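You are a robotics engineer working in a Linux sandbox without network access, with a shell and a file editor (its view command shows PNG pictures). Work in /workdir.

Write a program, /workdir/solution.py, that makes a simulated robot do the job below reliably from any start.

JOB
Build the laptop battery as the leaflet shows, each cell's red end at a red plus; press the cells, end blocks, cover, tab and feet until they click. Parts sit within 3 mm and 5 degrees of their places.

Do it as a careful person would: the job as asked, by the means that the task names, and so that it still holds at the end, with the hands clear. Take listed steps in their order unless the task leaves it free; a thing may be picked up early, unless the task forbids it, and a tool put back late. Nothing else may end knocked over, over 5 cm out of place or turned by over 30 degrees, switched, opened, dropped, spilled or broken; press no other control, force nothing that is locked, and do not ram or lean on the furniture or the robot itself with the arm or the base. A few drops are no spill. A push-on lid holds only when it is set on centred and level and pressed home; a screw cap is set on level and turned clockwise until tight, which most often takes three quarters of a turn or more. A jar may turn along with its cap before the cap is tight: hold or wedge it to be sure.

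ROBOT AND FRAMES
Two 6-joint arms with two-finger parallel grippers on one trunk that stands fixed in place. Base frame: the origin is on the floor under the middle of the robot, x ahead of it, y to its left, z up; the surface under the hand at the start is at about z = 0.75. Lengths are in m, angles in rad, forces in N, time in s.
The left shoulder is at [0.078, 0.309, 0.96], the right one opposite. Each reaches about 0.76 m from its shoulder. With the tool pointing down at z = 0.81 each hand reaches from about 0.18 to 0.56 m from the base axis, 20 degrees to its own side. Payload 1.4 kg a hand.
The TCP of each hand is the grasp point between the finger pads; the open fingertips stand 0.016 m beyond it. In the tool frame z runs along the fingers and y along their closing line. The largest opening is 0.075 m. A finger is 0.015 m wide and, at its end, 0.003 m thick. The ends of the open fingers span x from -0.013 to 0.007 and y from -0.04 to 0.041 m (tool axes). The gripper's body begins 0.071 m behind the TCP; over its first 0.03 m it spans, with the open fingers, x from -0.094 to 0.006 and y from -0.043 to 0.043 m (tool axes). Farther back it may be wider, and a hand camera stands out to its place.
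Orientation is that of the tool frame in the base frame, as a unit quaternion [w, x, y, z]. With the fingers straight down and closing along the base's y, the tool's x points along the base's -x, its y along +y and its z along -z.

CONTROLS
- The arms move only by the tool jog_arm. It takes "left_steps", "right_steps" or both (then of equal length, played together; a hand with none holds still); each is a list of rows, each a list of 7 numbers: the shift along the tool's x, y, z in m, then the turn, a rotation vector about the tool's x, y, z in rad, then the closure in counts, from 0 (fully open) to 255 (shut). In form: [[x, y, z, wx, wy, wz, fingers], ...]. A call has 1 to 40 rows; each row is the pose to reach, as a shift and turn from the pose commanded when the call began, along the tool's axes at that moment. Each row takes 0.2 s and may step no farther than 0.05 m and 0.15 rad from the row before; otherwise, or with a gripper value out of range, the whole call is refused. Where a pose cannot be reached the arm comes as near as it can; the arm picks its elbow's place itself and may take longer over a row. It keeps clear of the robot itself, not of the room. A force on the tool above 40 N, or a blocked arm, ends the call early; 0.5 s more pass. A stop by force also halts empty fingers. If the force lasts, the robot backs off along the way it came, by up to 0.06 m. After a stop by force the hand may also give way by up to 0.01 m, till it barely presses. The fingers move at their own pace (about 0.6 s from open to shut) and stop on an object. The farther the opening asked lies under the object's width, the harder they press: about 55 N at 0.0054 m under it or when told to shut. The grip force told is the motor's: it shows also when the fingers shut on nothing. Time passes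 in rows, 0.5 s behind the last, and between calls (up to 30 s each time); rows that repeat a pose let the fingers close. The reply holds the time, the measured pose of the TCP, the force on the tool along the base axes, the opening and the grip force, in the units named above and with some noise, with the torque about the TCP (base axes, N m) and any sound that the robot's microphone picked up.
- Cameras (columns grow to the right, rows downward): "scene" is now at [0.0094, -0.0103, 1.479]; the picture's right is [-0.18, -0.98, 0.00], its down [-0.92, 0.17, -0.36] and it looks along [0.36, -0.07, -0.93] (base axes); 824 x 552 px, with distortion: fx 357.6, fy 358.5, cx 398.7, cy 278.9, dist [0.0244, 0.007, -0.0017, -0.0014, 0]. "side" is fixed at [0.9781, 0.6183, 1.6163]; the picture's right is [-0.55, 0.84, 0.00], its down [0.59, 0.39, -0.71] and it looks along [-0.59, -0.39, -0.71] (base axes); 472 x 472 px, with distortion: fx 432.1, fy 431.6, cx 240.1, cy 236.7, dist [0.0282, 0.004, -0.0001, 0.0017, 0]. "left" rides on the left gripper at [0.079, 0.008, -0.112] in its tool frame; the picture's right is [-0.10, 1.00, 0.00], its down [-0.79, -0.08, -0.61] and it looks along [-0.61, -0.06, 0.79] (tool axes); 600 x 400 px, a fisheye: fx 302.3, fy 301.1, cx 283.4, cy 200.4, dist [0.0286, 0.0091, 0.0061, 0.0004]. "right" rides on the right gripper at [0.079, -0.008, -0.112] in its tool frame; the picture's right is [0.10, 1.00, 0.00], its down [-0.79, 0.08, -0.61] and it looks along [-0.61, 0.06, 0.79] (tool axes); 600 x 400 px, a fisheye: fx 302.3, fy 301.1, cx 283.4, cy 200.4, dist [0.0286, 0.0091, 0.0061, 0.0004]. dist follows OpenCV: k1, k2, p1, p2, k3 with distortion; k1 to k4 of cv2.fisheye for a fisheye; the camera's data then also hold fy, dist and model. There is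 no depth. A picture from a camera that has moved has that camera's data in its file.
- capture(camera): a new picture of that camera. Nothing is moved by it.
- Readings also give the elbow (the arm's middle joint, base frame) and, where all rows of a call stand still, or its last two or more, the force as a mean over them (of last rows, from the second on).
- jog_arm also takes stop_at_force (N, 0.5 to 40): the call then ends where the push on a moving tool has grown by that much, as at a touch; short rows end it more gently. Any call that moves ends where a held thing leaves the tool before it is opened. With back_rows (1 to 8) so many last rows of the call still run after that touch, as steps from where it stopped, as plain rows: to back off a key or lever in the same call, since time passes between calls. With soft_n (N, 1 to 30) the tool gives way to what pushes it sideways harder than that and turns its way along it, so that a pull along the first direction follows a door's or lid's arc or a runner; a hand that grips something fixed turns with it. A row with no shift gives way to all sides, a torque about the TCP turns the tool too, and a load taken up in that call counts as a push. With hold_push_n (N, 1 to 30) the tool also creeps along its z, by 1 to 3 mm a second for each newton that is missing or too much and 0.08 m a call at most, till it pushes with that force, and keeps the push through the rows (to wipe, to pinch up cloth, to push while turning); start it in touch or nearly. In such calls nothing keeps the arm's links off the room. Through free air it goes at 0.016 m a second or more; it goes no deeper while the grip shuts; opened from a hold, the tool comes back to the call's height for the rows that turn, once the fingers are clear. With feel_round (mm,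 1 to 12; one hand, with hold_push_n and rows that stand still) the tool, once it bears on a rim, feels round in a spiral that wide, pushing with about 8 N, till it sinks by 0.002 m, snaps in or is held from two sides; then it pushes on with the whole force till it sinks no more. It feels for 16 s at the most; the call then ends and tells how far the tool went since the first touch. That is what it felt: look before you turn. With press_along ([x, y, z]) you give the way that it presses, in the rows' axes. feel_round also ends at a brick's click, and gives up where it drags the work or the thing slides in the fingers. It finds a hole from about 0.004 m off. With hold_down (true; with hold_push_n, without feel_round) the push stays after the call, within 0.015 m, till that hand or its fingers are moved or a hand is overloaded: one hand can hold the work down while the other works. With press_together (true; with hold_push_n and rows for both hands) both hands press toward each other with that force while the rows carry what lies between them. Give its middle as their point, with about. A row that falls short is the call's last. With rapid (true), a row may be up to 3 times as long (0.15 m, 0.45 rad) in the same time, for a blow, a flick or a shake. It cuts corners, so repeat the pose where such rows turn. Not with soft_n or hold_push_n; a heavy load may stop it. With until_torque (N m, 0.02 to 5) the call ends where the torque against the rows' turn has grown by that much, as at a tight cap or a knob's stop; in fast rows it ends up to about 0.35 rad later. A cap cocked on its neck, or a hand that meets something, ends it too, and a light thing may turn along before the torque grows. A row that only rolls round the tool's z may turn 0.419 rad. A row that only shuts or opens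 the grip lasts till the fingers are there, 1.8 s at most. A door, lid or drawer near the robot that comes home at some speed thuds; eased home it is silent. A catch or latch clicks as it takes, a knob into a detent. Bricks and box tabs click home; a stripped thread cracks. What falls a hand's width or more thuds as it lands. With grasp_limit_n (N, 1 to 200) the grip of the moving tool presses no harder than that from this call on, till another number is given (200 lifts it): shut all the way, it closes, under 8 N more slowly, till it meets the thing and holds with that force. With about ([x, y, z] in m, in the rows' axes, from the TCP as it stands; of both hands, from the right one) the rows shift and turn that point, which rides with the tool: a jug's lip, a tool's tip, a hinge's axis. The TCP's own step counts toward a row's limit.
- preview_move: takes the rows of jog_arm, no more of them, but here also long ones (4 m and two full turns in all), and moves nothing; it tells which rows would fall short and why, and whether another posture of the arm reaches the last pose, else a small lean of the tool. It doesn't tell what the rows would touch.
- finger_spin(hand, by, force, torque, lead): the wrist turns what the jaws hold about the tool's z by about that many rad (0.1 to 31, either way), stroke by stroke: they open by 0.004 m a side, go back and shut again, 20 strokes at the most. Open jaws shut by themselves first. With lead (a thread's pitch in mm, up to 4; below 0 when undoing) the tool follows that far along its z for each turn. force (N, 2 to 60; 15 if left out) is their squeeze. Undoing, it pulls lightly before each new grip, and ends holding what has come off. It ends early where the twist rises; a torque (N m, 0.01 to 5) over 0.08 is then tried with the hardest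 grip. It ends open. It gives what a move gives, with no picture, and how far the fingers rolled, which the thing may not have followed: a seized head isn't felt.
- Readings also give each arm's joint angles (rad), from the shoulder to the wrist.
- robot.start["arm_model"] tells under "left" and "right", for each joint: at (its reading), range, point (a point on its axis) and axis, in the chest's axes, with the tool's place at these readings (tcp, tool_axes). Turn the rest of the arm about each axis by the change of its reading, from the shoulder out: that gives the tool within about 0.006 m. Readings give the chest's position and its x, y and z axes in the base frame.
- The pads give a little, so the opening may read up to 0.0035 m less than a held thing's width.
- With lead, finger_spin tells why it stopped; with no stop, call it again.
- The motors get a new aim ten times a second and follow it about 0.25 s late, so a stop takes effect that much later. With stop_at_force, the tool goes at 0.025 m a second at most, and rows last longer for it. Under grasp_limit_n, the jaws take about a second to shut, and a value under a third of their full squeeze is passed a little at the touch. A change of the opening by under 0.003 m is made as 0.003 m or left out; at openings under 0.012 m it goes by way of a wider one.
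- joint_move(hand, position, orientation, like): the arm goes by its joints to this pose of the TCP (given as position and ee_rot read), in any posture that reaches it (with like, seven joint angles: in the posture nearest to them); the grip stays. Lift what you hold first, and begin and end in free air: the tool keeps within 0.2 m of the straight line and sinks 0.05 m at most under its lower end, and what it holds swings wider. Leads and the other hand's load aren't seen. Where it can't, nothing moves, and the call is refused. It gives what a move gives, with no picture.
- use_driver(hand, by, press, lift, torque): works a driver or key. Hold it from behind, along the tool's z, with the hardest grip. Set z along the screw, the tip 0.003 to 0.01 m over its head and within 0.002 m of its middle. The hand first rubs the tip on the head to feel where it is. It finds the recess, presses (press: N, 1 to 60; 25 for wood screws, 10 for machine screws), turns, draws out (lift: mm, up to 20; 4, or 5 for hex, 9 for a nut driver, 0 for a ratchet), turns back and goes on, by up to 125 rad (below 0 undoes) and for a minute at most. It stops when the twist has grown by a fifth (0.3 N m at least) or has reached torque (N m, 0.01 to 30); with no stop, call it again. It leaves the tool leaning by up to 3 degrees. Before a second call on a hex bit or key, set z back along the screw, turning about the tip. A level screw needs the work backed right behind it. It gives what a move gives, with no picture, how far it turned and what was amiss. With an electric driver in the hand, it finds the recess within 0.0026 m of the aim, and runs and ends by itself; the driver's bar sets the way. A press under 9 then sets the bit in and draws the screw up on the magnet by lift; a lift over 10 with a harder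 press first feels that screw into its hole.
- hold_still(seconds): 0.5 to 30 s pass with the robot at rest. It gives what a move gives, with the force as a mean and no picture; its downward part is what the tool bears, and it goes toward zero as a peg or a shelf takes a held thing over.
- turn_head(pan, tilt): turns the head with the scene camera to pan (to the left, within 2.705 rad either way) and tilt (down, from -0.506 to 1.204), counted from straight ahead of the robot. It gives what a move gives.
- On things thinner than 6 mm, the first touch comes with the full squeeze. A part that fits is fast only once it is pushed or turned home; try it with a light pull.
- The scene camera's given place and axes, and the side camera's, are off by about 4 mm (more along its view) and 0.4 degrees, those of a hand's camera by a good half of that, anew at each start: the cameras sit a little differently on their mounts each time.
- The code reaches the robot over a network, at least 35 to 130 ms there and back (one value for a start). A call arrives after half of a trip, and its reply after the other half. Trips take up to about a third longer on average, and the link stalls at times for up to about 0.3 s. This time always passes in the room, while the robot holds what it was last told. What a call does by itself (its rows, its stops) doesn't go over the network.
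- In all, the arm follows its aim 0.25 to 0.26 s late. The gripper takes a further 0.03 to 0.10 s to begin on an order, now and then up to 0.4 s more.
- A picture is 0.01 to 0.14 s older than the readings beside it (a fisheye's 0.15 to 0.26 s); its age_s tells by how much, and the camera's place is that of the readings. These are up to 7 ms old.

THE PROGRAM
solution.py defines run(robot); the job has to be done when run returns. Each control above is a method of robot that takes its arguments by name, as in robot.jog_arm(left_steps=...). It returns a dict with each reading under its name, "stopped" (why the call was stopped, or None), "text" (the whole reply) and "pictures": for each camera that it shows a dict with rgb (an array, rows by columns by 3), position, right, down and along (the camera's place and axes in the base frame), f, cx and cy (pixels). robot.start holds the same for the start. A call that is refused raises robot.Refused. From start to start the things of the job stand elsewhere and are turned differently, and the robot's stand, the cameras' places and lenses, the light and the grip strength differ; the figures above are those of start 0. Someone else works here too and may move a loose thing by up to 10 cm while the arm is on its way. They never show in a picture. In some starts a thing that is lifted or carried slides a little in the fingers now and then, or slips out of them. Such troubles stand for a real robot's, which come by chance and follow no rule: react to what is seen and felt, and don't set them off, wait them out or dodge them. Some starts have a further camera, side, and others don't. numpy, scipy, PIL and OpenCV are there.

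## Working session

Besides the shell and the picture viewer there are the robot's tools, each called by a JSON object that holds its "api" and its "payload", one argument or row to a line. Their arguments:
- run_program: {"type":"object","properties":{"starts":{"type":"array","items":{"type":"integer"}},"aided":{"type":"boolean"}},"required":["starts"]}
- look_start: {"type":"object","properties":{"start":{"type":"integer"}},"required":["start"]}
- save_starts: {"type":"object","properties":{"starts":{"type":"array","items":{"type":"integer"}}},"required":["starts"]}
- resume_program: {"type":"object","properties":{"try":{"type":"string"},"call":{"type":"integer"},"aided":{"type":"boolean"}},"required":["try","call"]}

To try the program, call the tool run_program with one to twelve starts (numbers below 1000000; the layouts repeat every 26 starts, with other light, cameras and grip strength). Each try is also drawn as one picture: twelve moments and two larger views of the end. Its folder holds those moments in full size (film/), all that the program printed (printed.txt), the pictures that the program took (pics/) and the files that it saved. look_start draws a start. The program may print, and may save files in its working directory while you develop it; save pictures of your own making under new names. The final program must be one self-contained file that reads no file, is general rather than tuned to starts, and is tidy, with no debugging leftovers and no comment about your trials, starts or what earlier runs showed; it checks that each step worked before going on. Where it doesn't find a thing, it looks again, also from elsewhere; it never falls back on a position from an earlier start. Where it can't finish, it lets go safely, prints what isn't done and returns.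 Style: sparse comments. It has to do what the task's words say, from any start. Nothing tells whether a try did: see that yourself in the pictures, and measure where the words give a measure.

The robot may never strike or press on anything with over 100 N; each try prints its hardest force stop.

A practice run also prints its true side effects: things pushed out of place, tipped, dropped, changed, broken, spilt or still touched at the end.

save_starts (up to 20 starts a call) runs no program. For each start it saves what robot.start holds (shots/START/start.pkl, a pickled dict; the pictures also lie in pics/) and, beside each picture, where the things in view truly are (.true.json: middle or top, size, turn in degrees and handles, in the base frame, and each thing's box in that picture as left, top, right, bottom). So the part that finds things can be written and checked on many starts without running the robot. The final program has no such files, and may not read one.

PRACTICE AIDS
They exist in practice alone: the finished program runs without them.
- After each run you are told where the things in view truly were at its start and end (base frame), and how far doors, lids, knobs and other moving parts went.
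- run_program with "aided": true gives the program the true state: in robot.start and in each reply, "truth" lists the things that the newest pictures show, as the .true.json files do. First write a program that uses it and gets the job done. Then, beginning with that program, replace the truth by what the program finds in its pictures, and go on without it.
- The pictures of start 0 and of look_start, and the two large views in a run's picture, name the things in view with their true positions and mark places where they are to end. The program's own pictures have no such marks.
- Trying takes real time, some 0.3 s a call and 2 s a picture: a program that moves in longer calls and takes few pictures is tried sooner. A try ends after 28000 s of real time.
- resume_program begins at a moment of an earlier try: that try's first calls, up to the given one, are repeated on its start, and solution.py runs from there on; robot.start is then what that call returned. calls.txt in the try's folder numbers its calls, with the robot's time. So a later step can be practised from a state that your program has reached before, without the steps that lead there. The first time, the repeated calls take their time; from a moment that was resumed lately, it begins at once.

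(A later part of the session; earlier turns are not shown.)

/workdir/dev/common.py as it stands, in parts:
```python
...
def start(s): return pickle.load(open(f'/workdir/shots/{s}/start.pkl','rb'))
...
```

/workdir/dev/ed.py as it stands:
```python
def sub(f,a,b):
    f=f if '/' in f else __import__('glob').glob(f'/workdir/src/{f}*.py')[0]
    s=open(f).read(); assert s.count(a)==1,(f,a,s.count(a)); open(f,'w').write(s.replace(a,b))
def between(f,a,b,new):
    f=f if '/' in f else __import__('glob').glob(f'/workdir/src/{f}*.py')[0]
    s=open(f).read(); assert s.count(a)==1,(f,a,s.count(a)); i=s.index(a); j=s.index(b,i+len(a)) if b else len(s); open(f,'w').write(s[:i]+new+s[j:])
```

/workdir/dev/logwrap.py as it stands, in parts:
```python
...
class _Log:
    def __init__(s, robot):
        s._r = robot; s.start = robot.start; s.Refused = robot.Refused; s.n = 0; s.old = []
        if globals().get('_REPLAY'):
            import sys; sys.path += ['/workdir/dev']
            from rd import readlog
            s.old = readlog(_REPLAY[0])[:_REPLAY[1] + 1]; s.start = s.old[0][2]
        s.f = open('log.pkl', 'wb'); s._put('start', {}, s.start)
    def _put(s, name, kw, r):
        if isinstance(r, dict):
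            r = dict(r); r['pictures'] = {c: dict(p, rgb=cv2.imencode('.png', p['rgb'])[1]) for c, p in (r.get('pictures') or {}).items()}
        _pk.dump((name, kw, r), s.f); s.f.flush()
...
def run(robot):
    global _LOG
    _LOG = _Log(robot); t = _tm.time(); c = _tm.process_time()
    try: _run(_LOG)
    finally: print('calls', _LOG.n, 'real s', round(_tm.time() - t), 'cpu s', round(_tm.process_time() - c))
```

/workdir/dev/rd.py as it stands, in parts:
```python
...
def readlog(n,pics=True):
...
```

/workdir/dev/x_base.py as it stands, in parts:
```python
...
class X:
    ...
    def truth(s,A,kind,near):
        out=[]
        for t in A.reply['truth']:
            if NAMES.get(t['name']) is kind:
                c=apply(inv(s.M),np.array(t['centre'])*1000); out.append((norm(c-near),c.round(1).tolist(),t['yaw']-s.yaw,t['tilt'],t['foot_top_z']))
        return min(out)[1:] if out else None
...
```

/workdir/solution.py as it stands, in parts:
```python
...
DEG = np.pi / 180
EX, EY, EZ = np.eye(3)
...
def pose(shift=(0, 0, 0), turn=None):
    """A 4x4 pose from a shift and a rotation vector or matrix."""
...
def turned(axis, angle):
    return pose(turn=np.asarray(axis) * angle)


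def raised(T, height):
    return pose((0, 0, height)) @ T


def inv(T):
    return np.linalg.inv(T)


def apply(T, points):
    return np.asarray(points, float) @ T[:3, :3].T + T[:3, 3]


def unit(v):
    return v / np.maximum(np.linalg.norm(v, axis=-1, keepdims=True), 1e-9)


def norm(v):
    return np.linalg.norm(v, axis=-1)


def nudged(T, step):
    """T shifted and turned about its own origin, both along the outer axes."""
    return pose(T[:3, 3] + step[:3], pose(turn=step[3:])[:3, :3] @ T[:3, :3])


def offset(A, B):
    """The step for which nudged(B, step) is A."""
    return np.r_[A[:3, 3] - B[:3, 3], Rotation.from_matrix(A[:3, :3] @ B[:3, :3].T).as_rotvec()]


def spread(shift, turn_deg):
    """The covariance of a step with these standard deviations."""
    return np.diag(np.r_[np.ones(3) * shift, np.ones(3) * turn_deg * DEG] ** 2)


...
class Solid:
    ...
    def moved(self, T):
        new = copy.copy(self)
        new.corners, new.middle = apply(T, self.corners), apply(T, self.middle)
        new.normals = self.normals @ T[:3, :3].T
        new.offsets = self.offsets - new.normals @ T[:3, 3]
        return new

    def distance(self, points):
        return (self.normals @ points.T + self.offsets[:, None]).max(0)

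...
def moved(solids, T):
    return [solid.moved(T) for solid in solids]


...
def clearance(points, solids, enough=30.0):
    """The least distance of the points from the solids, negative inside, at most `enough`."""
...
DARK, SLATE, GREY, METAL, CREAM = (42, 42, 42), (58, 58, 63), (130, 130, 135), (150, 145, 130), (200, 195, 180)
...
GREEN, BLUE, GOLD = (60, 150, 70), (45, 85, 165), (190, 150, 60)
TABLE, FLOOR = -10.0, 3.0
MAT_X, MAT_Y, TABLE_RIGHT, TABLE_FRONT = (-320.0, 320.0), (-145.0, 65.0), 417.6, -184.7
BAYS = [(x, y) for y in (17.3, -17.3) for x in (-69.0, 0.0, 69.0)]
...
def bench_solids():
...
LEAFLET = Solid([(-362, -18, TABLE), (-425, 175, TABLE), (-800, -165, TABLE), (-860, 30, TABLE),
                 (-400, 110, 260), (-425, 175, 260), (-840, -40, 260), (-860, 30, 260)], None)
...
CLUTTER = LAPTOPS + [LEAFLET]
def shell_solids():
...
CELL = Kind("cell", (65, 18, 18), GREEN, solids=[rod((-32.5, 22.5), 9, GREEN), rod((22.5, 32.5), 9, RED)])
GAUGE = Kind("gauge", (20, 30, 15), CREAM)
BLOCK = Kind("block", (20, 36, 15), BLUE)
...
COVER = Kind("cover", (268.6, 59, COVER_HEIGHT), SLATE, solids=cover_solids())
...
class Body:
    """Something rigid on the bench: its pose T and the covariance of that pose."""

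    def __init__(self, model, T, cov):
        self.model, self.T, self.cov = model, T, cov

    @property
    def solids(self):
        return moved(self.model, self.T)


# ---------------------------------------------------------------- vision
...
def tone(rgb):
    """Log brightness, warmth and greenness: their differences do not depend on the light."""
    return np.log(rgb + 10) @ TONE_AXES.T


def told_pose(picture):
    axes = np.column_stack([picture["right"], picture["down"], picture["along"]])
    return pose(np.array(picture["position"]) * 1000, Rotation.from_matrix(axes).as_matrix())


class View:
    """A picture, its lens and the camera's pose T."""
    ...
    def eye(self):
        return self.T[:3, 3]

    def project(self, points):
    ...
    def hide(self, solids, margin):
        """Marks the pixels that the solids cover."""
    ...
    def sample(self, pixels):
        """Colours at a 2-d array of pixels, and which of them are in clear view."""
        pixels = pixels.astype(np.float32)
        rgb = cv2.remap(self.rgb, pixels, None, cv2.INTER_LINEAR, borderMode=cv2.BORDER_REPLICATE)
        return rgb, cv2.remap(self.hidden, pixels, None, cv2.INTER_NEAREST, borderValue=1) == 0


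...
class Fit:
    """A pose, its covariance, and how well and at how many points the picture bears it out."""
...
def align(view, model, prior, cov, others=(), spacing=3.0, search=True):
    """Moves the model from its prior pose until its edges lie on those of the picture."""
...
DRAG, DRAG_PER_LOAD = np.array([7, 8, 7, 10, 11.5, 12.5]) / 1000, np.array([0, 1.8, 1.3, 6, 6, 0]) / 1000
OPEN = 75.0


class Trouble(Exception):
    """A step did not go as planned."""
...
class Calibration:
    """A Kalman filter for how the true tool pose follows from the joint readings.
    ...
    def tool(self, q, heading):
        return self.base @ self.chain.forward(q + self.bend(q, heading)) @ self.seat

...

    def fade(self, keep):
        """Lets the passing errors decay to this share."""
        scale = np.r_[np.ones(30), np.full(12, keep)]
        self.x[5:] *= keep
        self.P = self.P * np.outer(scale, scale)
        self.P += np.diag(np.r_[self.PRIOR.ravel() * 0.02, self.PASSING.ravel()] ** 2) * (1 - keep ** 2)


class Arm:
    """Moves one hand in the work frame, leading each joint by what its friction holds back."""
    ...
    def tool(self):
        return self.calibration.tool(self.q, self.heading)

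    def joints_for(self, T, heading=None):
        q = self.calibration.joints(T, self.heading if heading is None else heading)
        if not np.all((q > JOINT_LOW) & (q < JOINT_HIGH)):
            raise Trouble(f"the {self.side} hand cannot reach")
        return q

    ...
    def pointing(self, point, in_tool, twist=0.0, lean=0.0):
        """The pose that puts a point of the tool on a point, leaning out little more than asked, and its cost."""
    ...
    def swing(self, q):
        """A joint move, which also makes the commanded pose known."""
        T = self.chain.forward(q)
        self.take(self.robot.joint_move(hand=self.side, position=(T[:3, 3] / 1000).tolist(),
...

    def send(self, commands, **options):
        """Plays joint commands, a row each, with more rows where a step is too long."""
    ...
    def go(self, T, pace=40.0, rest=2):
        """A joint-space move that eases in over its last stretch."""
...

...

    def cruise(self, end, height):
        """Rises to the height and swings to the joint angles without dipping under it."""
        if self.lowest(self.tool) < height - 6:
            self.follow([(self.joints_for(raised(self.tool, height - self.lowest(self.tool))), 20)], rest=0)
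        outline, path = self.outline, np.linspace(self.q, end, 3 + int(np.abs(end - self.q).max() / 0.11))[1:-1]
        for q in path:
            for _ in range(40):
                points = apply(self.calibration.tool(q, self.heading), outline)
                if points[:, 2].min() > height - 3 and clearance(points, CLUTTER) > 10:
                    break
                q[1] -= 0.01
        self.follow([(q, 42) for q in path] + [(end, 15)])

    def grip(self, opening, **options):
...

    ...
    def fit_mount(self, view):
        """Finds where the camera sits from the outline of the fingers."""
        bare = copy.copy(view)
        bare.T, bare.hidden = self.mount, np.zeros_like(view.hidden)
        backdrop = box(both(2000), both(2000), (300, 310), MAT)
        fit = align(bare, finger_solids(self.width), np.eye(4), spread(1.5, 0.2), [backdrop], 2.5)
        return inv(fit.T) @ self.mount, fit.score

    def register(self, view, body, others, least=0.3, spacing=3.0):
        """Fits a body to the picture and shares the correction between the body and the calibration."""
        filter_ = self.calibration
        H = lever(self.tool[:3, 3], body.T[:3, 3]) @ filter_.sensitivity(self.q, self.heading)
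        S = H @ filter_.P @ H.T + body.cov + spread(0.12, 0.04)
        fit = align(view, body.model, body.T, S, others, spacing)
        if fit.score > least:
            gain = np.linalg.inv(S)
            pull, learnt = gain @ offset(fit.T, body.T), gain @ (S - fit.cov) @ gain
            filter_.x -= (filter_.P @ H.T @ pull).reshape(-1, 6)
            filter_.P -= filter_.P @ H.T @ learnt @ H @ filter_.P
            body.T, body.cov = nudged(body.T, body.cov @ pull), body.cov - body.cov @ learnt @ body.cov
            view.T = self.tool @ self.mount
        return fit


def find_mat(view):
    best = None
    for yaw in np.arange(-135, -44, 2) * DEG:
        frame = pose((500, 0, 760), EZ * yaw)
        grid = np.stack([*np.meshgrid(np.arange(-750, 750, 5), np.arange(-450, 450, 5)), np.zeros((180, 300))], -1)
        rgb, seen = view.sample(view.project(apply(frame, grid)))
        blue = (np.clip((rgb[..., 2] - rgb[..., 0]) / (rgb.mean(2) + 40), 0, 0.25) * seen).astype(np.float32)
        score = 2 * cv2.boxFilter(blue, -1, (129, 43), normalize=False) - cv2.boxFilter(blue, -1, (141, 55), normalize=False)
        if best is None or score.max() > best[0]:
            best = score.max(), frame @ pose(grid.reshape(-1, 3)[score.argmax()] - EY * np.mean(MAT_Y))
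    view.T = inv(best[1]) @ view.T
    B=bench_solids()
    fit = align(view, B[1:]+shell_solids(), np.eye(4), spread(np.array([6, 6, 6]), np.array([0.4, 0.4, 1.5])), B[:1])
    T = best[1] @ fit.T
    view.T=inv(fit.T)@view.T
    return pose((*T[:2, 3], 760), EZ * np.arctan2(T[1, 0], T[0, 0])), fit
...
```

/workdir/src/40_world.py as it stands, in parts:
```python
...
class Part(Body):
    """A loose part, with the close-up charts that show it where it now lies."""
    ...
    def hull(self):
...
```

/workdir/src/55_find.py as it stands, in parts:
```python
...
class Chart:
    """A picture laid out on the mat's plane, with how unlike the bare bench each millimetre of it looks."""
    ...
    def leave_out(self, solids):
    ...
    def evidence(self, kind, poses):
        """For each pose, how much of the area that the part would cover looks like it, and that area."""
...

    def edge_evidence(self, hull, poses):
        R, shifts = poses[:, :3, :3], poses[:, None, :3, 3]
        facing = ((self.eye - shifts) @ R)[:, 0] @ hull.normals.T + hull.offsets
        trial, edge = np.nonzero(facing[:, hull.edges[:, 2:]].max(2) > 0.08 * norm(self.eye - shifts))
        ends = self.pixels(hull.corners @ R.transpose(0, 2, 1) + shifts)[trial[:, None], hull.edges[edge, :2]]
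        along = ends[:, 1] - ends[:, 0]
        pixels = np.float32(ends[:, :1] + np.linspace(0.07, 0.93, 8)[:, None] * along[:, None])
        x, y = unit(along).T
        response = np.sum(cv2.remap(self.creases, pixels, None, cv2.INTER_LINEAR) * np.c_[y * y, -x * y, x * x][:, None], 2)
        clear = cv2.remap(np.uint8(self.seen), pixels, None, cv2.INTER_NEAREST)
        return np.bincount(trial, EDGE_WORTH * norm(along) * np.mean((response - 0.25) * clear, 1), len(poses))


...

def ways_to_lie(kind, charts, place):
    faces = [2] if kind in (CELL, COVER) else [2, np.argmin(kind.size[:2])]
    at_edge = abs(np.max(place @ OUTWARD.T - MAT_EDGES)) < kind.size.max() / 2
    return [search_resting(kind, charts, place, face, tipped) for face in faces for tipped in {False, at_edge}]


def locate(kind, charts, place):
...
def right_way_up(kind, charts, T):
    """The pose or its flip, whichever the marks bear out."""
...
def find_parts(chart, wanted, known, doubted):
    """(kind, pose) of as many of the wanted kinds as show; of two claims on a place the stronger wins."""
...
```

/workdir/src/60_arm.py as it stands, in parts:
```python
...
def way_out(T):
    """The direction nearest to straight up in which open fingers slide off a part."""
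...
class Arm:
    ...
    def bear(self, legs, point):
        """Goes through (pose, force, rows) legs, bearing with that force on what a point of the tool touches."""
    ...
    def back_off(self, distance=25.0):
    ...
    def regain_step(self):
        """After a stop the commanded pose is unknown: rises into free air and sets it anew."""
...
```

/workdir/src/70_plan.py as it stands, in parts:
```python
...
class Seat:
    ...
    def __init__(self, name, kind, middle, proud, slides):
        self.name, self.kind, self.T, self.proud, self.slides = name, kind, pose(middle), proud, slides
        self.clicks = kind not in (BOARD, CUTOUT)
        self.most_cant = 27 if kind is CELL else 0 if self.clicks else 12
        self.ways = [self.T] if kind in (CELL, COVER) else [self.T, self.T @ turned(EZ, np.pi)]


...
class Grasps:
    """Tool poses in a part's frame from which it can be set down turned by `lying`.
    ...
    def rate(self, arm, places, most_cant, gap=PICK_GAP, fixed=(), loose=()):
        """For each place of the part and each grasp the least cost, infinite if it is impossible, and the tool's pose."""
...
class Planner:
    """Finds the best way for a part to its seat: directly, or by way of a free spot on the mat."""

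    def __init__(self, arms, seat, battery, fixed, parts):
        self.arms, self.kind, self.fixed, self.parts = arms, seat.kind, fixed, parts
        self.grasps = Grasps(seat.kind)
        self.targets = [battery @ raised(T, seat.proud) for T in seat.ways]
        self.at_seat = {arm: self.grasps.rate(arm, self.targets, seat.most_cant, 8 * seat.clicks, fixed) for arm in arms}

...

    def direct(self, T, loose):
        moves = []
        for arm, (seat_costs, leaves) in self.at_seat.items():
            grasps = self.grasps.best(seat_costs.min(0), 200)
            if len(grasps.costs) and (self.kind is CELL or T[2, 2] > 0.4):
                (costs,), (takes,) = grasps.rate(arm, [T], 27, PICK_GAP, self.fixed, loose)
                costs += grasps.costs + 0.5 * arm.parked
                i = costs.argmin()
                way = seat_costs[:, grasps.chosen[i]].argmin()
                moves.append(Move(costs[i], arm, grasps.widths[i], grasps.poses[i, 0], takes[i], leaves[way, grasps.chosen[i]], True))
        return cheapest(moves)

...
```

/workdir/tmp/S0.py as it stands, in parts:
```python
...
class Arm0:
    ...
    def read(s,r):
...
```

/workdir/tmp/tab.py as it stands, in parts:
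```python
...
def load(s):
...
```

```bash
cd /workdir && cat > src/80_scene.py <<'E'
# ---------------------------------------------------------------- keeping track of the bench

SWEEP = [(x, y, 0) for x in (340, 220, 90, -40, -180, -300) for y in (50, -120)]


def sliding(shift, turn_deg):
    """The covariance of something that stays flat on its support."""
    return spread((shift, shift, shift / 20), (turn_deg / 20, turn_deg / 20, turn_deg))


class Scene:
    """What lies where, as the cameras show it. One arm works at a time while the other is parked."""

    def __init__(self, robot):
        self.robot, self.arms = robot, [Arm(robot, side) for side in ("right", "left")]
        self.table, *fittings = bench_solids()
        self.bench = Body(fittings, np.eye(4), np.zeros((6, 6)))
        self.battery = Body(shell_solids(), np.eye(4), sliding(0.5, 0.2))
        self.wanted, self.parts, self.doubts = [seat.kind for seat in SEATS], [], []

    @property
    def fixed(self):
        return [self.table] + CLUTTER + self.bench.solids + self.battery.solids

    @property
    def landmarks(self):
        """The fixed things that could be mistaken for parts."""
        return [solid for solid in self.bench.solids if solid.colour == CREAM] + self.battery.solids + [LEAFLET]

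    @property
    def free_height(self):
        return 14 + max(22, *(solid.corners[:, 2].max() for solid in self.battery.solids + self.loose()))

    def loose(self, but=None):
        return [part.hull for part in self.parts if part is not but]

    def park(self, but=None):
        for arm in self.arms:
            if arm is not but and not arm.parked:
                arm.cruise(arm.parking, self.free_height + 10)
                arm.parked = True

    def reach(self, arm, T):
        """Brings the tool to a pose from above."""
        self.park(arm)
        arm.parked, rise = False, max(self.free_height - arm.lowest(T), 0)
        arm.cruise(arm.joints_for(raised(T, rise * (rise > 4))), self.free_height)
        if rise > 4:
            arm.go(T, 10)

    def head_view(self):
        """The head camera's view, placed by the mat and the shell, and the work frame in the base frame."""
        self.park()
        picture = self.robot.capture(camera="scene")["pictures"]["scene"]
        view = View(picture, told_pose(picture))
        frame = find_mat(view)
        view.T = inv(frame) @ view.T
        fit = align(view, self.bench.model + self.battery.solids, np.eye(4), spread(6, (0.4, 0.4, 1.5)), [self.table])
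        view.T, frame = inv(fit.T) @ view.T, frame @ fit.T
        view.hide([PLATFORM.moved(inv(frame))], 3)
        note("head view", fit.score, view=view)
        if fit.score < 0.2:
            raise Trouble("the mat is not in sight")
        return view, pose((*frame[:2, 3], MAT_HEIGHT), EZ * np.arctan2(frame[1, 0], frame[0, 0]))

    def get_bearings(self, pan):
        for arm in self.arms:
            arm.swing(arm.parking)
            arm.parked = True
        self.robot.turn_head(pan=pan, tilt=1.05)
        view, frame = self.head_view()
        self.parts = []
        self.adopt(Chart(view), self.wanted)
        for arm in self.arms:
            arm.calibration = Calibration(arm.chain, frame)
        for arm in self.arms[::-1]:
            view = self.calibrate(arm)
        self.check_polarity(view)

    def calibrate(self, arm):
        self.park(arm)
        for i, (x, y, z, twist, lean) in enumerate(((170, -70, 85, 0, -10), (170, -50, 70, -55, 0), (110, -30, 65, 40, 10))):
            T, cost = arm.pointing(np.array([x * arm.chain.sign, y, z]), (0, 0, 0), twist * arm.chain.sign, lean)
            if np.isfinite(cost):
                self.reach(arm, T)
                view = self.look(arm, first=i == 0)
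        return view

    def check_polarity(self, view):
        """Turns the plan round if the red pluses lie at the other end of the bays."""
        marks = apply(self.battery.T, [[(x + side, y, FLOOR) for x, y in BAYS] for side in (24, -24)])
        rgb, seen = view.sample(view.project(marks))
        plus, minus = np.sum(tone(rgb)[..., 1] * seen.all(0), 1)
        note("polarity", plus, minus, seen.all(0).sum())
        if minus > plus + 1:
            self.battery.T = self.battery.T @ turned(EZ, np.pi)

    def look(self, arm, first=False):
        """A hand camera's view; the bench and the battery in it correct the arm's calibration."""
        view = arm.picture()
        if first:
            arm.mount = arm.fit_mount(view)
            view.T = arm.tool @ arm.mount
        before = arm.tool  # dbg
        rest = [self.table] + CLUTTER + self.loose() + arm.held_solids
        self.battery.cov = self.battery.cov + sliding(0.15, 0.05)
        for _ in range(2):
            fits = [arm.register(view, body, other.solids + rest) for body, other in itertools.permutations((self.bench, self.battery))]
            if max(fit.score for fit in fits) > GOOD_FIT or sum(fit.count for fit in fits) < 150:
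                break
            arm.calibration.doubt()
        note("look", arm.side[0], *(f"{f.score:.2f}/{f.count}" for f in fits), offset(arm.tool, before), view=view)
        return view

    def aim(self, place, in_tool, twists=(0,), lean=0.0):
        """The arm that best puts a point of its tool on the place, and its pose."""
        options = [(arm, *arm.pointing(place, in_tool, twist, lean), twist) for arm in self.arms for twist in twists]
        arm, T, cost, _ = min(options, key=lambda option: option[2] + 0.6 * option[0].parked + abs(option[3]) / 150)
        if not np.isfinite(cost):
            raise Trouble("a place is out of reach")
        return arm, T

    def look_at(self, place, in_tool, twists=(0, -50, 50, -90, 90), lean=0.0):
        arm, T = self.aim(place, in_tool, twists, lean)
        arm.opening = OPEN
        self.reach(arm, raised(T, max(self.free_height - arm.lowest(T), 0)))
        return self.look(arm)

    def doubted(self, kind, place):
        return any(kind is other and norm(place[:2] - there[:2]) < 12 for other, there in self.doubts)

    def adopt(self, chart, kinds):
        """Adds such parts as the chart shows; they displace guesses that no close look has borne out."""
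        sure = [part.hull for part in self.parts if part.charts or part.kind in kinds]
        for kind, T in find_parts(chart, kinds, self.landmarks + sure, self.doubted):
            self.parts.append(Part(kind, T))
            note("found", kind.name, T)

    def search(self, kind):
        """Looks for a part with the head camera, then with the hand cameras all over the bench."""
        views = itertools.chain((self.head_view()[0] for _ in range(sum(other is kind for other, _ in self.doubts) < 4)),
                                (self.look_at(np.array(place), (-10, 0, 120)) for place in SWEEP))
        for view in views:
            self.adopt(Chart(view), [kind])
            if any(part.kind is kind for part in self.parts):
                return
        self.doubts = []
        raise Trouble(f"no {kind.name} is to be seen")

    def chart_of(self, part, view):
        chart = Chart(view)
        over_battery = clearance(apply(part.T, part.kind.points) * (1, 1, 0), self.battery.solids) < 8
        apart = [other.hull for other in self.parts if other is not part and (other.charts or norm(other.place - part.place) > 12)]
        chart.leave_out(apart + ([] if over_battery else self.landmarks))
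        return chart, over_battery

    def measure(self, part, view):
        """Finds how the part lies from this view and the earlier ones; forgets it if it is not there."""
        kind = part.kind
        chart, over_battery = self.chart_of(part, view)
        part.charts.append(chart)
        fit = locate(kind, part.charts, part.place)
        if over_battery:
            fit = max((search_propped(kind, part.charts, T) for T in (fit.T, part.T)), key=lambda fit: fit.score)
        note("measure", kind.name, fit.score / fit.count, chart.shows(kind, fit.T), fit.T, truth=kind)
        if not chart.shows(kind, fit.T):
            self.parts.remove(part)
            self.doubts.append((kind, part.place))
            self.adopt(chart, [kind])
            raise Trouble(f"the {kind.name} is not where it was")
        part.T = right_way_up(kind, part.charts, fit.T)
        self.refine(part, view, spread(1.5, 3) if over_battery else spread((1, 1, 0.3), (1, 1, 2)))
        self.parts = [other for other in self.parts if other.charts or part.hull.distance(other.place[None])[0] > 0]

    def refine(self, part, view, cov):
        """Fits the part's edges near its pose, and tells whether it is there."""
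        fit = align(view, part.model, part.T, cov, self.fixed + self.loose(part), 2.0)
        there = fit.score > 0.2 and self.chart_of(part, view)[0].shows(part.kind, fit.T)
        note("refine", part.kind.name, f"{fit.score:.2f}/{fit.count}", there, fit.T, truth=part.kind)
        if there:
            part.T = fit.T
        return there

    def inspect(self, part):
        """Measures a part from above, and from the side too unless it lies plainly flat."""
        part.charts = []
        self.measure(part, self.look_at(part.place, (35, 0, 60)))
        if part.T[2, 2] < 0.99 or abs(part.place[2] - part.kind.size[2] / 2) > 1:
            self.measure(part, self.look_at(part.place, (0, 0, 55), (-45, 45)))


E
cat > src/90_job.py <<'E'
# ---------------------------------------------------------------- the job

GRIP_FORCE, PRESS_FORCES = 40, (14, 22, 29, 35, 42)
PRESS_POINT, PRESS_OPENING = np.array([5.8, 0, 15.5]), 6.0


class Job:
    """Fills the seats in the leaflet's order."""

    def __init__(self, robot):
        self.robot, self.scene, self.last_move = robot, Scene(robot), None

    @property
    def clicked(self):
        return any("snap" in sound or "click" in sound for arm in self.scene.arms for sound in arm.heard)

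    def check_hold(self, arm, view, covs):
        """Measures how the part lies in the fingers; a wider covariance wins only if it fits clearly better."""
        turn = np.kron(np.eye(2), arm.tool[:3, :3])
        fits = [align(view, arm.load.model, arm.tool @ arm.hold, turn @ cov @ turn.T, self.scene.fixed + self.scene.loose(), 2.0) for cov in covs]
        best = max(range(len(fits)), key=lambda i: fits[i].score - 0.08 * i)
        note("hold", *(f"{f.score:.2f}/{f.count}" for f in fits), offset(inv(arm.tool) @ fits[best].T, arm.hold), arm.width)
        if fits[best].score > 0.2:
            arm.hold = inv(arm.tool) @ fits[best].T

    def pick(self, part, move):
        scene, arm, planned = self.scene, move.arm, part.T
        arm.opening = min(move.width + PICK_GAP, OPEN)
        scene.reach(arm, pose(22 * way_out(move.take)) @ move.take)
        if not scene.refine(part, scene.look(arm), spread((1.5, 1.5, 0.3), (0.7, 0.7, 2))):
            raise Trouble(f"the {part.kind.name} has been moved")
        take = part.T @ inv(planned) @ move.take
        arm.go(take, 5)
        note("at take", offset(arm.tool, take))
        if abs(offset(arm.tool, take)[2]) > 1.2 or norm(offset(arm.tool, take)[:2]) > 2.2:
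            arm.go(take, 2)
            note("at take again", offset(arm.tool, take))
        arm.grip(0, grasp_limit_n=GRIP_FORCE)
        note("width", arm.width, move.width)
        if abs(arm.width + PAD_GIVE - move.width) > 1.8:
            arm.grip(min(max(move.width, arm.width) + PICK_GAP, OPEN))
            arm.back_off()
            raise Trouble(f"the grasp of the {part.kind.name} failed")
        scene.parts.remove(part)
        arm.load, arm.hold, self.last_move = part, move.hold, move
        view = scene.look(arm)
        arm.hold = nudged(move.hold, offset(inv(arm.tool) @ part.T, inv(take) @ part.T) * (1, 0, 1, 0, 1, 0))
        self.check_hold(arm, view, [spread((0.8, 0.4, 0.5), (0.5, 1.5, 0.5))])
        arm.back_off()

    def bring(self, arm, target):
        """Carries the part to above the target and makes sure that it is still held, and how."""
        self.scene.reach(arm, raised(target @ inv(arm.hold), 22))
        if abs(arm.width + PAD_GIVE - self.last_move.width) > 4:
            raise Trouble(f"the {arm.load.kind.name} has slipped out")
        self.check_hold(arm, self.scene.look(arm), [spread((0.5, 0.3, 0.4), (0.4, 1.5, 0.4)), spread((3, 0.3, 3), (0.5, 7, 0.5))])

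    def let_go(self, arm, gap):
        part = arm.load
        part.T, part.charts = arm.tool @ arm.hold, []
        arm.send([arm.q])
        arm.load = None
        self.scene.parts.append(part)
        arm.grip(min(arm.width + PAD_GIVE + gap, OPEN))
        arm.back_off()

    def set_down(self, arm, target):
        self.bring(arm, target)
        T = target @ inv(arm.hold)
        arm.bear([(raised(T, 6), np.zeros(3), 3), (T, -EZ, 3), (T, -EZ, 1)], arm.hold[:3, 3])
        note("set down", offset(arm.tool, T))
        self.let_go(arm, PICK_GAP)

    def ease_in(self, arm, seat, target, signs):
        """Comes down beside the seat with the leading edge low, drags that edge against the far rim, and levels."""
        size, axes = seat.kind.size, self.scene.battery.T[:3, :2]
        sole, T = target[:3, 3] - EZ * size[2] / 2, target @ inv(arm.hold)

        def tool_at(shift, height):
            slope = axes @ (np.sign(shift) * np.minimum(1.8 / size[:2] + 0.7 * DEG, 8 * DEG)) * seat.tilt
            return pose(sole + axes @ shift + EZ * (height - sole[2]), np.cross(slope, EZ)) @ pose(-sole) @ T

        shift, legs = signs * np.sum([slide for slide, _ in seat.slides], 0), []
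        arm.go(tool_at(shift, seat.slides[0][1] + 12), 10, rest=0)
        for slide, rim in seat.slides:
            legs += [(tool_at(shift, rim - 1), -0.5 * EZ, 2 if legs else 4), (tool_at(shift, rim - 1), -EZ, 1)]
            moved_on = pose(-axes @ (signs * slide)) @ tool_at(shift, rim - 1)
            drag = -seat.drag * axes @ unit(np.sign(signs * slide)) - 1.2 * EZ
            legs += [(moved_on, drag, 4), (moved_on, drag, 1)]
            shift = shift - signs * slide
        arm.bear(legs + [(T, -1.5 * EZ * (seat.kind is not CELL), 3), (T, np.zeros(3), 1)], apply(inv(T), sole))
        miss = offset(arm.tool @ arm.hold, target)
        note("eased in", signs, miss, arm.heard)
        return self.clicked or (norm(miss[:2]) < 2.5 and miss[2] < 1.6)

    def insert(self, arm, seat, target):
        """Eases the part into its seat, from another side whenever it is left riding on a rim."""
        self.bring(arm, self.scene.battery.T @ target)
        for other in self.scene.arms:
            other.heard.clear()
        for signs in seat.signs:
            if self.ease_in(arm, seat, self.scene.battery.T @ target, np.array(signs)):
                return self.let_go(arm, 9 if seat.clicks else 4)
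            arm.back_off(15)
            self.bring(arm, self.scene.battery.T @ target)
        raise Trouble(f"the {seat.name} does not go in")

    def press(self, part):
        """Presses the middle of the part with the fingertips, harder each time, until it clicks."""
        top = part.place + EZ * part.kind.size[2] / 2
        arm, T = self.scene.aim(top, PRESS_POINT, lean=10)
        arm.opening = PRESS_OPENING
        self.scene.reach(arm, raised(T, 16))
        arm.bear([(raised(T, 4), np.zeros(3), 3), (T, -3 * EZ, 3)], PRESS_POINT)
        note("touch", offset(arm.tool, T))
        T = arm.tool
        with contextlib.suppress(Trouble):
            for force in PRESS_FORCES:
                if not self.clicked:
                    arm.bear([(T, -force * EZ, 5), (T, -force * EZ, 2), (T, -2 * EZ, 2)], PRESS_POINT)
                    note("press", force, offset(arm.tool, T), arm.heard)
            arm.back_off()
        arm.regain_step()

    def lies_in(self, part, seat, height):
        """Looks whether the part lies in its seat, at most so high above its place."""
        scene, believed = self.scene, part.T
        view = scene.look_at(apply(scene.battery.T, seat.T[:3, 3]), PRESS_POINT + 35 * EZ, (0,), 10)
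        place = min((scene.battery.T @ T for T in seat.ways), key=lambda T: norm(T[:3, 0] - believed[:3, 0]))
        part.T = raised(place, height / 2)
        if not scene.refine(part, view, seat.doubt):
            part.T = believed
            return False
        miss = offset(part.T, place) * (1, 1, 1, seat.kind is not CELL, 1, 1)
        note("in seat", miss)
        return bool(np.all(np.abs(miss[:2]) < seat.slack) and miss[2] < height + 2 and norm(miss[3:]) < (8 if height else 4.5) * DEG)

    def plan(self, seat, part):
        """The part to use and its next move, planned from a close look."""
        scene = self.scene
        if not any(other.kind is seat.kind for other in scene.parts):
            scene.search(seat.kind)
        planner = Planner(scene, seat)
        if part not in scene.parts:
            part = min((other for other in scene.parts if other.kind is seat.kind), key=planner.ease)
        scene.inspect(part)
        move = planner.move(part)
        if not move:
            part.detours += 1
            raise Trouble(f"there is no way to grasp the {seat.kind.name}")
        note("plan", move.arm.side, move.cost, move.final, "take", move.take, "leave", move.leave)
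        return part, move

    def fill(self, seat):
        scene, part = self.scene, None
        while True:
            part, move = self.plan(seat, part)
            target, battery = move.leave @ move.hold, scene.battery.T
            self.pick(part, move)
            if move.final:
                break
            part.detours += 1
            self.set_down(move.arm, target)
        self.insert(move.arm, seat, inv(battery) @ target)
        scene.battery.cov = scene.battery.cov + sliding(0.6, 0.2)
        for _ in range(2 * seat.clicks):
            if not self.clicked and self.lies_in(part, seat, seat.proud):
                self.press(part)
        if not (self.clicked if seat.clicks else self.lies_in(part, seat, 0)):
            raise Trouble(f"the {seat.name} is not seated")
        scene.parts.remove(part)
        scene.battery.model = scene.battery.model + moved(seat.kind.solids, seat.T)

    def recover(self):
        """Brings the arms back under control, and whatever they hold back to where it lay."""
        for arm in self.scene.arms:
            if arm.calibration:
                arm.regain_step()
            if arm.load and abs(arm.width + PAD_GIVE - self.last_move.width) > 4:
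                arm.load = None
            if arm.load:
                self.set_down(arm, self.last_move.take @ self.last_move.hold)

    def persist(self, step, arguments):
        """Tries the step with each argument in turn until it works."""
        for argument in arguments:
            try:
                self.recover()
                step(argument)
                return True
            except (Trouble, self.robot.Refused) as trouble:
                print(f"Trouble: {trouble}")
                note("TROUBLE", trouble)
        return False

    def build(self):
        """Returns the seats that stay empty."""
        if not self.persist(self.scene.get_bearings, (0.0, -0.3, 0.3)):
            return SEATS
        for i, seat in enumerate(SEATS):
            if skip(self, seat): continue  # dbg
            note("=====", seat.name)
            if not self.persist(self.fill, [seat] * 8):
                return SEATS[i:]
        return []


def run(robot):
    job = Job(robot)
    empty = job.build()
    job.persist(job.scene.park, [None] * 3)
    print("Not done: " + ", ".join(seat.name for seat in empty) if empty else "The battery is built.")
E
python3 - <<'E'
import sys; sys.path+=['/workdir/dev']
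from ed import *
sub('40','TABLE, FLOOR = -10.0, 3.0','MAT_HEIGHT, TABLE, FLOOR = 760.0, -10.0, 3.0')
sub('55','pose((500, 0, 760)','pose((500, 0, MAT_HEIGHT)')
sub('55','''    def edge_evidence(self''','''    def shows(self, kind, T):
        (score,), (area,) = self.evidence(kind, T[None])
        return score > 0.3 * max(area, kind.areas.sum() / 20)

    def edge_evidence(self''')
sub('55','''def ways_to_lie(''','''def search_propped(kind, charts, start):
    """The best pose near the start for a part that lies on other things."""
    rng, poses = np.random.default_rng(0), start[None]
    for heat in np.geomspace(1, 0.03, 18):
        steps = heat * rng.standard_normal((120, 6)) * (7, 7, 7, 0.35, 0.35, 0.35)
        poses = np.array([*poses, *(nudged(poses[rng.integers(len(poses))], step) for step in steps)])
        score, area = np.mean([chart.evidence(kind, poses) for chart in charts], 0)
        lowest = poses[:, 2, 3] - np.abs(poses[:, 2, :3]) @ kind.size / 2
        order = np.argsort(area * np.maximum(np.abs(lowest - 10) - 14, 0) / 20 - score)[:12]
        poses = poses[order]
    return Fit(poses[0], None, score[order[0]], area[order[0]] + 1)


def ways_to_lie(''')
sub('60','OPEN = 75.0\n','OPEN, PAD_GIVE, GOOD_FIT = 75.0, 0.7, 0.3\n')
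sub('60','return inv(fit.T) @ self.mount, fit.score','return inv(fit.T) @ self.mount')
sub('60','others, least=0.3, spacing=3.0):','others):')
sub('60','S, others, spacing)\n        if fit.score > least:','S, others, 4.0)\n        if fit.score > GOOD_FIT:')
sub('60','''    def fade(self, keep):''','''    def doubt(self):
        """Allows for the mat having been shifted."""
        self.P[:6, :6] += spread((5, 5, 0), (0, 0, 1))

    def fade(self, keep):''')
sub('60','''    def cruise(self''','''    @property
    def held_solids(self):
        return moved(self.load.model, self.tool @ self.hold) if self.load else []

    def cruise(self''')
sub('70','''        self.ways = ''','''        self.tilt, self.drag = -1 if kind is COVER else 1, 4.5 if kind in (GAUGE, BLOCK) else 3.0
        self.signs = [(1, 1), (1, -1)] * 2 if kind in (GAUGE, BLOCK) else [(1, 1), (-1, -1), (-1, 1), (1, -1)]
        self.slack = (3, 5) if kind is CELL else (2, 2)
        self.doubt = spread((1.5, self.slack[1] / 1.5, proud / 2 + 0.7), np.degrees(np.minimum(2.5 / kind.size[[1, 0, 0]], 0.1)))
        self.ways = ''')
between('70','''    def __init__(self, arms, seat, battery''','''    def direct(''','''    def __init__(self, scene, seat):
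        self.arms, self.kind, self.fixed, self.loose = scene.arms, seat.kind, scene.fixed, scene.loose
        self.grasps = Grasps(seat.kind)
        targets = [scene.battery.T @ raised(T, seat.proud) for T in seat.ways]
        self.at_seat = {arm: self.grasps.rate(arm, targets, seat.most_cant, 8 * seat.clicks, self.fixed) for arm in self.arms}

    def ease(self, part):
        """Ranks the parts that could fill the seat; one that lies astray on the battery comes first."""
        move = self.direct(part.T, self.loose())
        return (move.cost if move else 20) + 3 * part.detours - 100 * np.all(np.abs(part.place[:2]) < (140, 35))

''')
E
cat >> dev/logwrap.py <<'E'
np.set_printoptions(suppress=True, precision=1, linewidth=200)
_NAMES = {'green round cell': 'cell', 'blue contact block': 'block', 'white charge gauge': 'gauge', 'red protection board': 'board', 'yellow thermal cutout': 'cutout', 'black battery cover': 'cover', 'orange release tab': 'tab', 'grey battery foot': 'foot'}
_dbg = None
def _fmt(a):
    if isinstance(a, np.ndarray) and a.shape == (4, 4): a = np.r_[a[:3, 3], Rotation.from_matrix(a[:3, :3]).as_euler('xyz')]
    if isinstance(a, np.ndarray): return '[' + ' '.join(f'{v:.1f}' for v in (a / [1, 1, 1, DEG, DEG, DEG] if a.shape == (6,) else a.ravel())) + ']'
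    return f'{a:.2f}' if isinstance(a, (float, np.floating)) else str(a)
def note(*a, view=None, truth=None):
    global _dbg, _vf
    if _dbg is None: _dbg = open('dbg.txt', 'w', buffering=1); _vf = open('vposes.pkl', 'wb')
    extra = ''
    if view is not None: _pk.dump((_LOG.n, view.T, np.packbits(view.hidden)), _vf); _vf.flush()
    if truth is not None and _LOG.truth:
        mat = [t for t in _LOG.truth if 'mat board' in t['name'] and 'centre' in t]
        if mat: _LOG.M = pose(np.r_[np.array(mat[0]['centre'][:2]) * 1000, 760], EZ * mat[0]['yaw'] * DEG) @ pose((0, 40, 0)); _LOG.yaw = mat[0]['yaw']
        c = [(apply(inv(_LOG.M), np.array(t['centre']) * 1000), t) for t in _LOG.truth if _NAMES.get(t['name']) == truth.name and 'centre' in t and _LOG.M is not None]
        if c:
            p, t = min(c, key=lambda e: norm(e[0] - a[-1][:3, 3])); extra = f"TRUE {_fmt(p)} y{(t.get('yaw', 0) - _LOG.yaw + 180) % 360 - 180:.0f} t{t.get('tilt')}"
    print(_LOG.n, *map(_fmt, a), extra, file=_dbg)
def skip(job, seat):
    return bool(globals().get('_ONLY')) and not any(seat.name.startswith(n) for n in _ONLY)
E
python3 - <<'E'
import sys; sys.path+=['/workdir/dev']
from ed import *
f='/workdir/dev/logwrap.py'
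sub(f,"s.n = 0; s.old = []","s.n = 0; s.old = []; s.truth = s.M = s.yaw = None; s.t = 0")
sub(f,"            r = dict(r); r['pictures']","            s.t = r.get('time_s', s.t)\n            if r.get('pictures'): s.truth = r.get('truth')\n            r = dict(r); r['pictures']")
sub(f,"print('calls', _LOG.n,","print('calls', _LOG.n, 'sim s', round(_LOG.t), 'MB', __import__('resource').getrusage(0).ru_maxrss // 1024,")
E
cat > dev/build.py <<'E'
import sys,glob,re
src=''.join(open(f).read().rstrip('\n')+'\n\n\n' for f in sorted(glob.glob('/workdir/src/*.py'))).rstrip('\n')+'\n'
if 'final' in sys.argv:
    src=''.join(l for l in src.splitlines(True) if not(l.strip().startswith('note(') or l.rstrip().endswith('# dbg')))
else:
    src+=open('/workdir/dev/logwrap.py').read()+'\n'+'\n'.join(sys.argv[1:])+'\n'
compile(src,'s','exec'); open('/workdir/solution.py','w').write(src); print(len(src.splitlines()),'lines')
E
python3 dev/build.py; python3 -m pyflakes solution.py 2>&1 | head; python3 -c "
import pickle
from dev.rd import readlog
L=readlog('18.5',False)
print([ (t['name'],t.get('centre')) for t in L[12][2]['truth']]); print(L[12][2]['truth'][0])
"
```

```text
1726 lines
python3.13: No module named pyflakes
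[('red protection board', [0.478, -0.289, 0.769]), ('yellow thermal cutout', [0.284, -0.038, 0.754]), ('green round cell', [0.349, 0.224, 0.769]), ('green round cell', [0.349, 0.128, 0.769]), ('green round cell', [0.407, 0.224, 0.769]), ('green round cell', [0.407, 0.128, 0.769]), ('green round cell', [0.465, 0.224, 0.769]), ('green round cell', [0.465, 0.128, 0.769]), ('blue contact block', [0.301, -0.382, 0.765]), ('white charge gauge', [0.405, -0.394, 0.757]), ('black battery cover', [0.349, -0.054, 0.768]), ('orange release tab', [0.336, -0.262, 0.765]), ('grey battery foot', [0.502, -0.413, 0.755]), ('grey battery foot', [0.289, -0.201, 0.755]), ('fan wheel', [0.607, -0.339, 0.766]), ('black cooling fan', [0.616, -0.336, 0.766])]
{'name': 'red protection board', 'centre': [0.478, -0.289, 0.769], 'size': [0.12, 0.009, 0.018], 'yaw': -88.0, 'tilt': 0, 'foot_top_z': [0.76, 0.778]}
```

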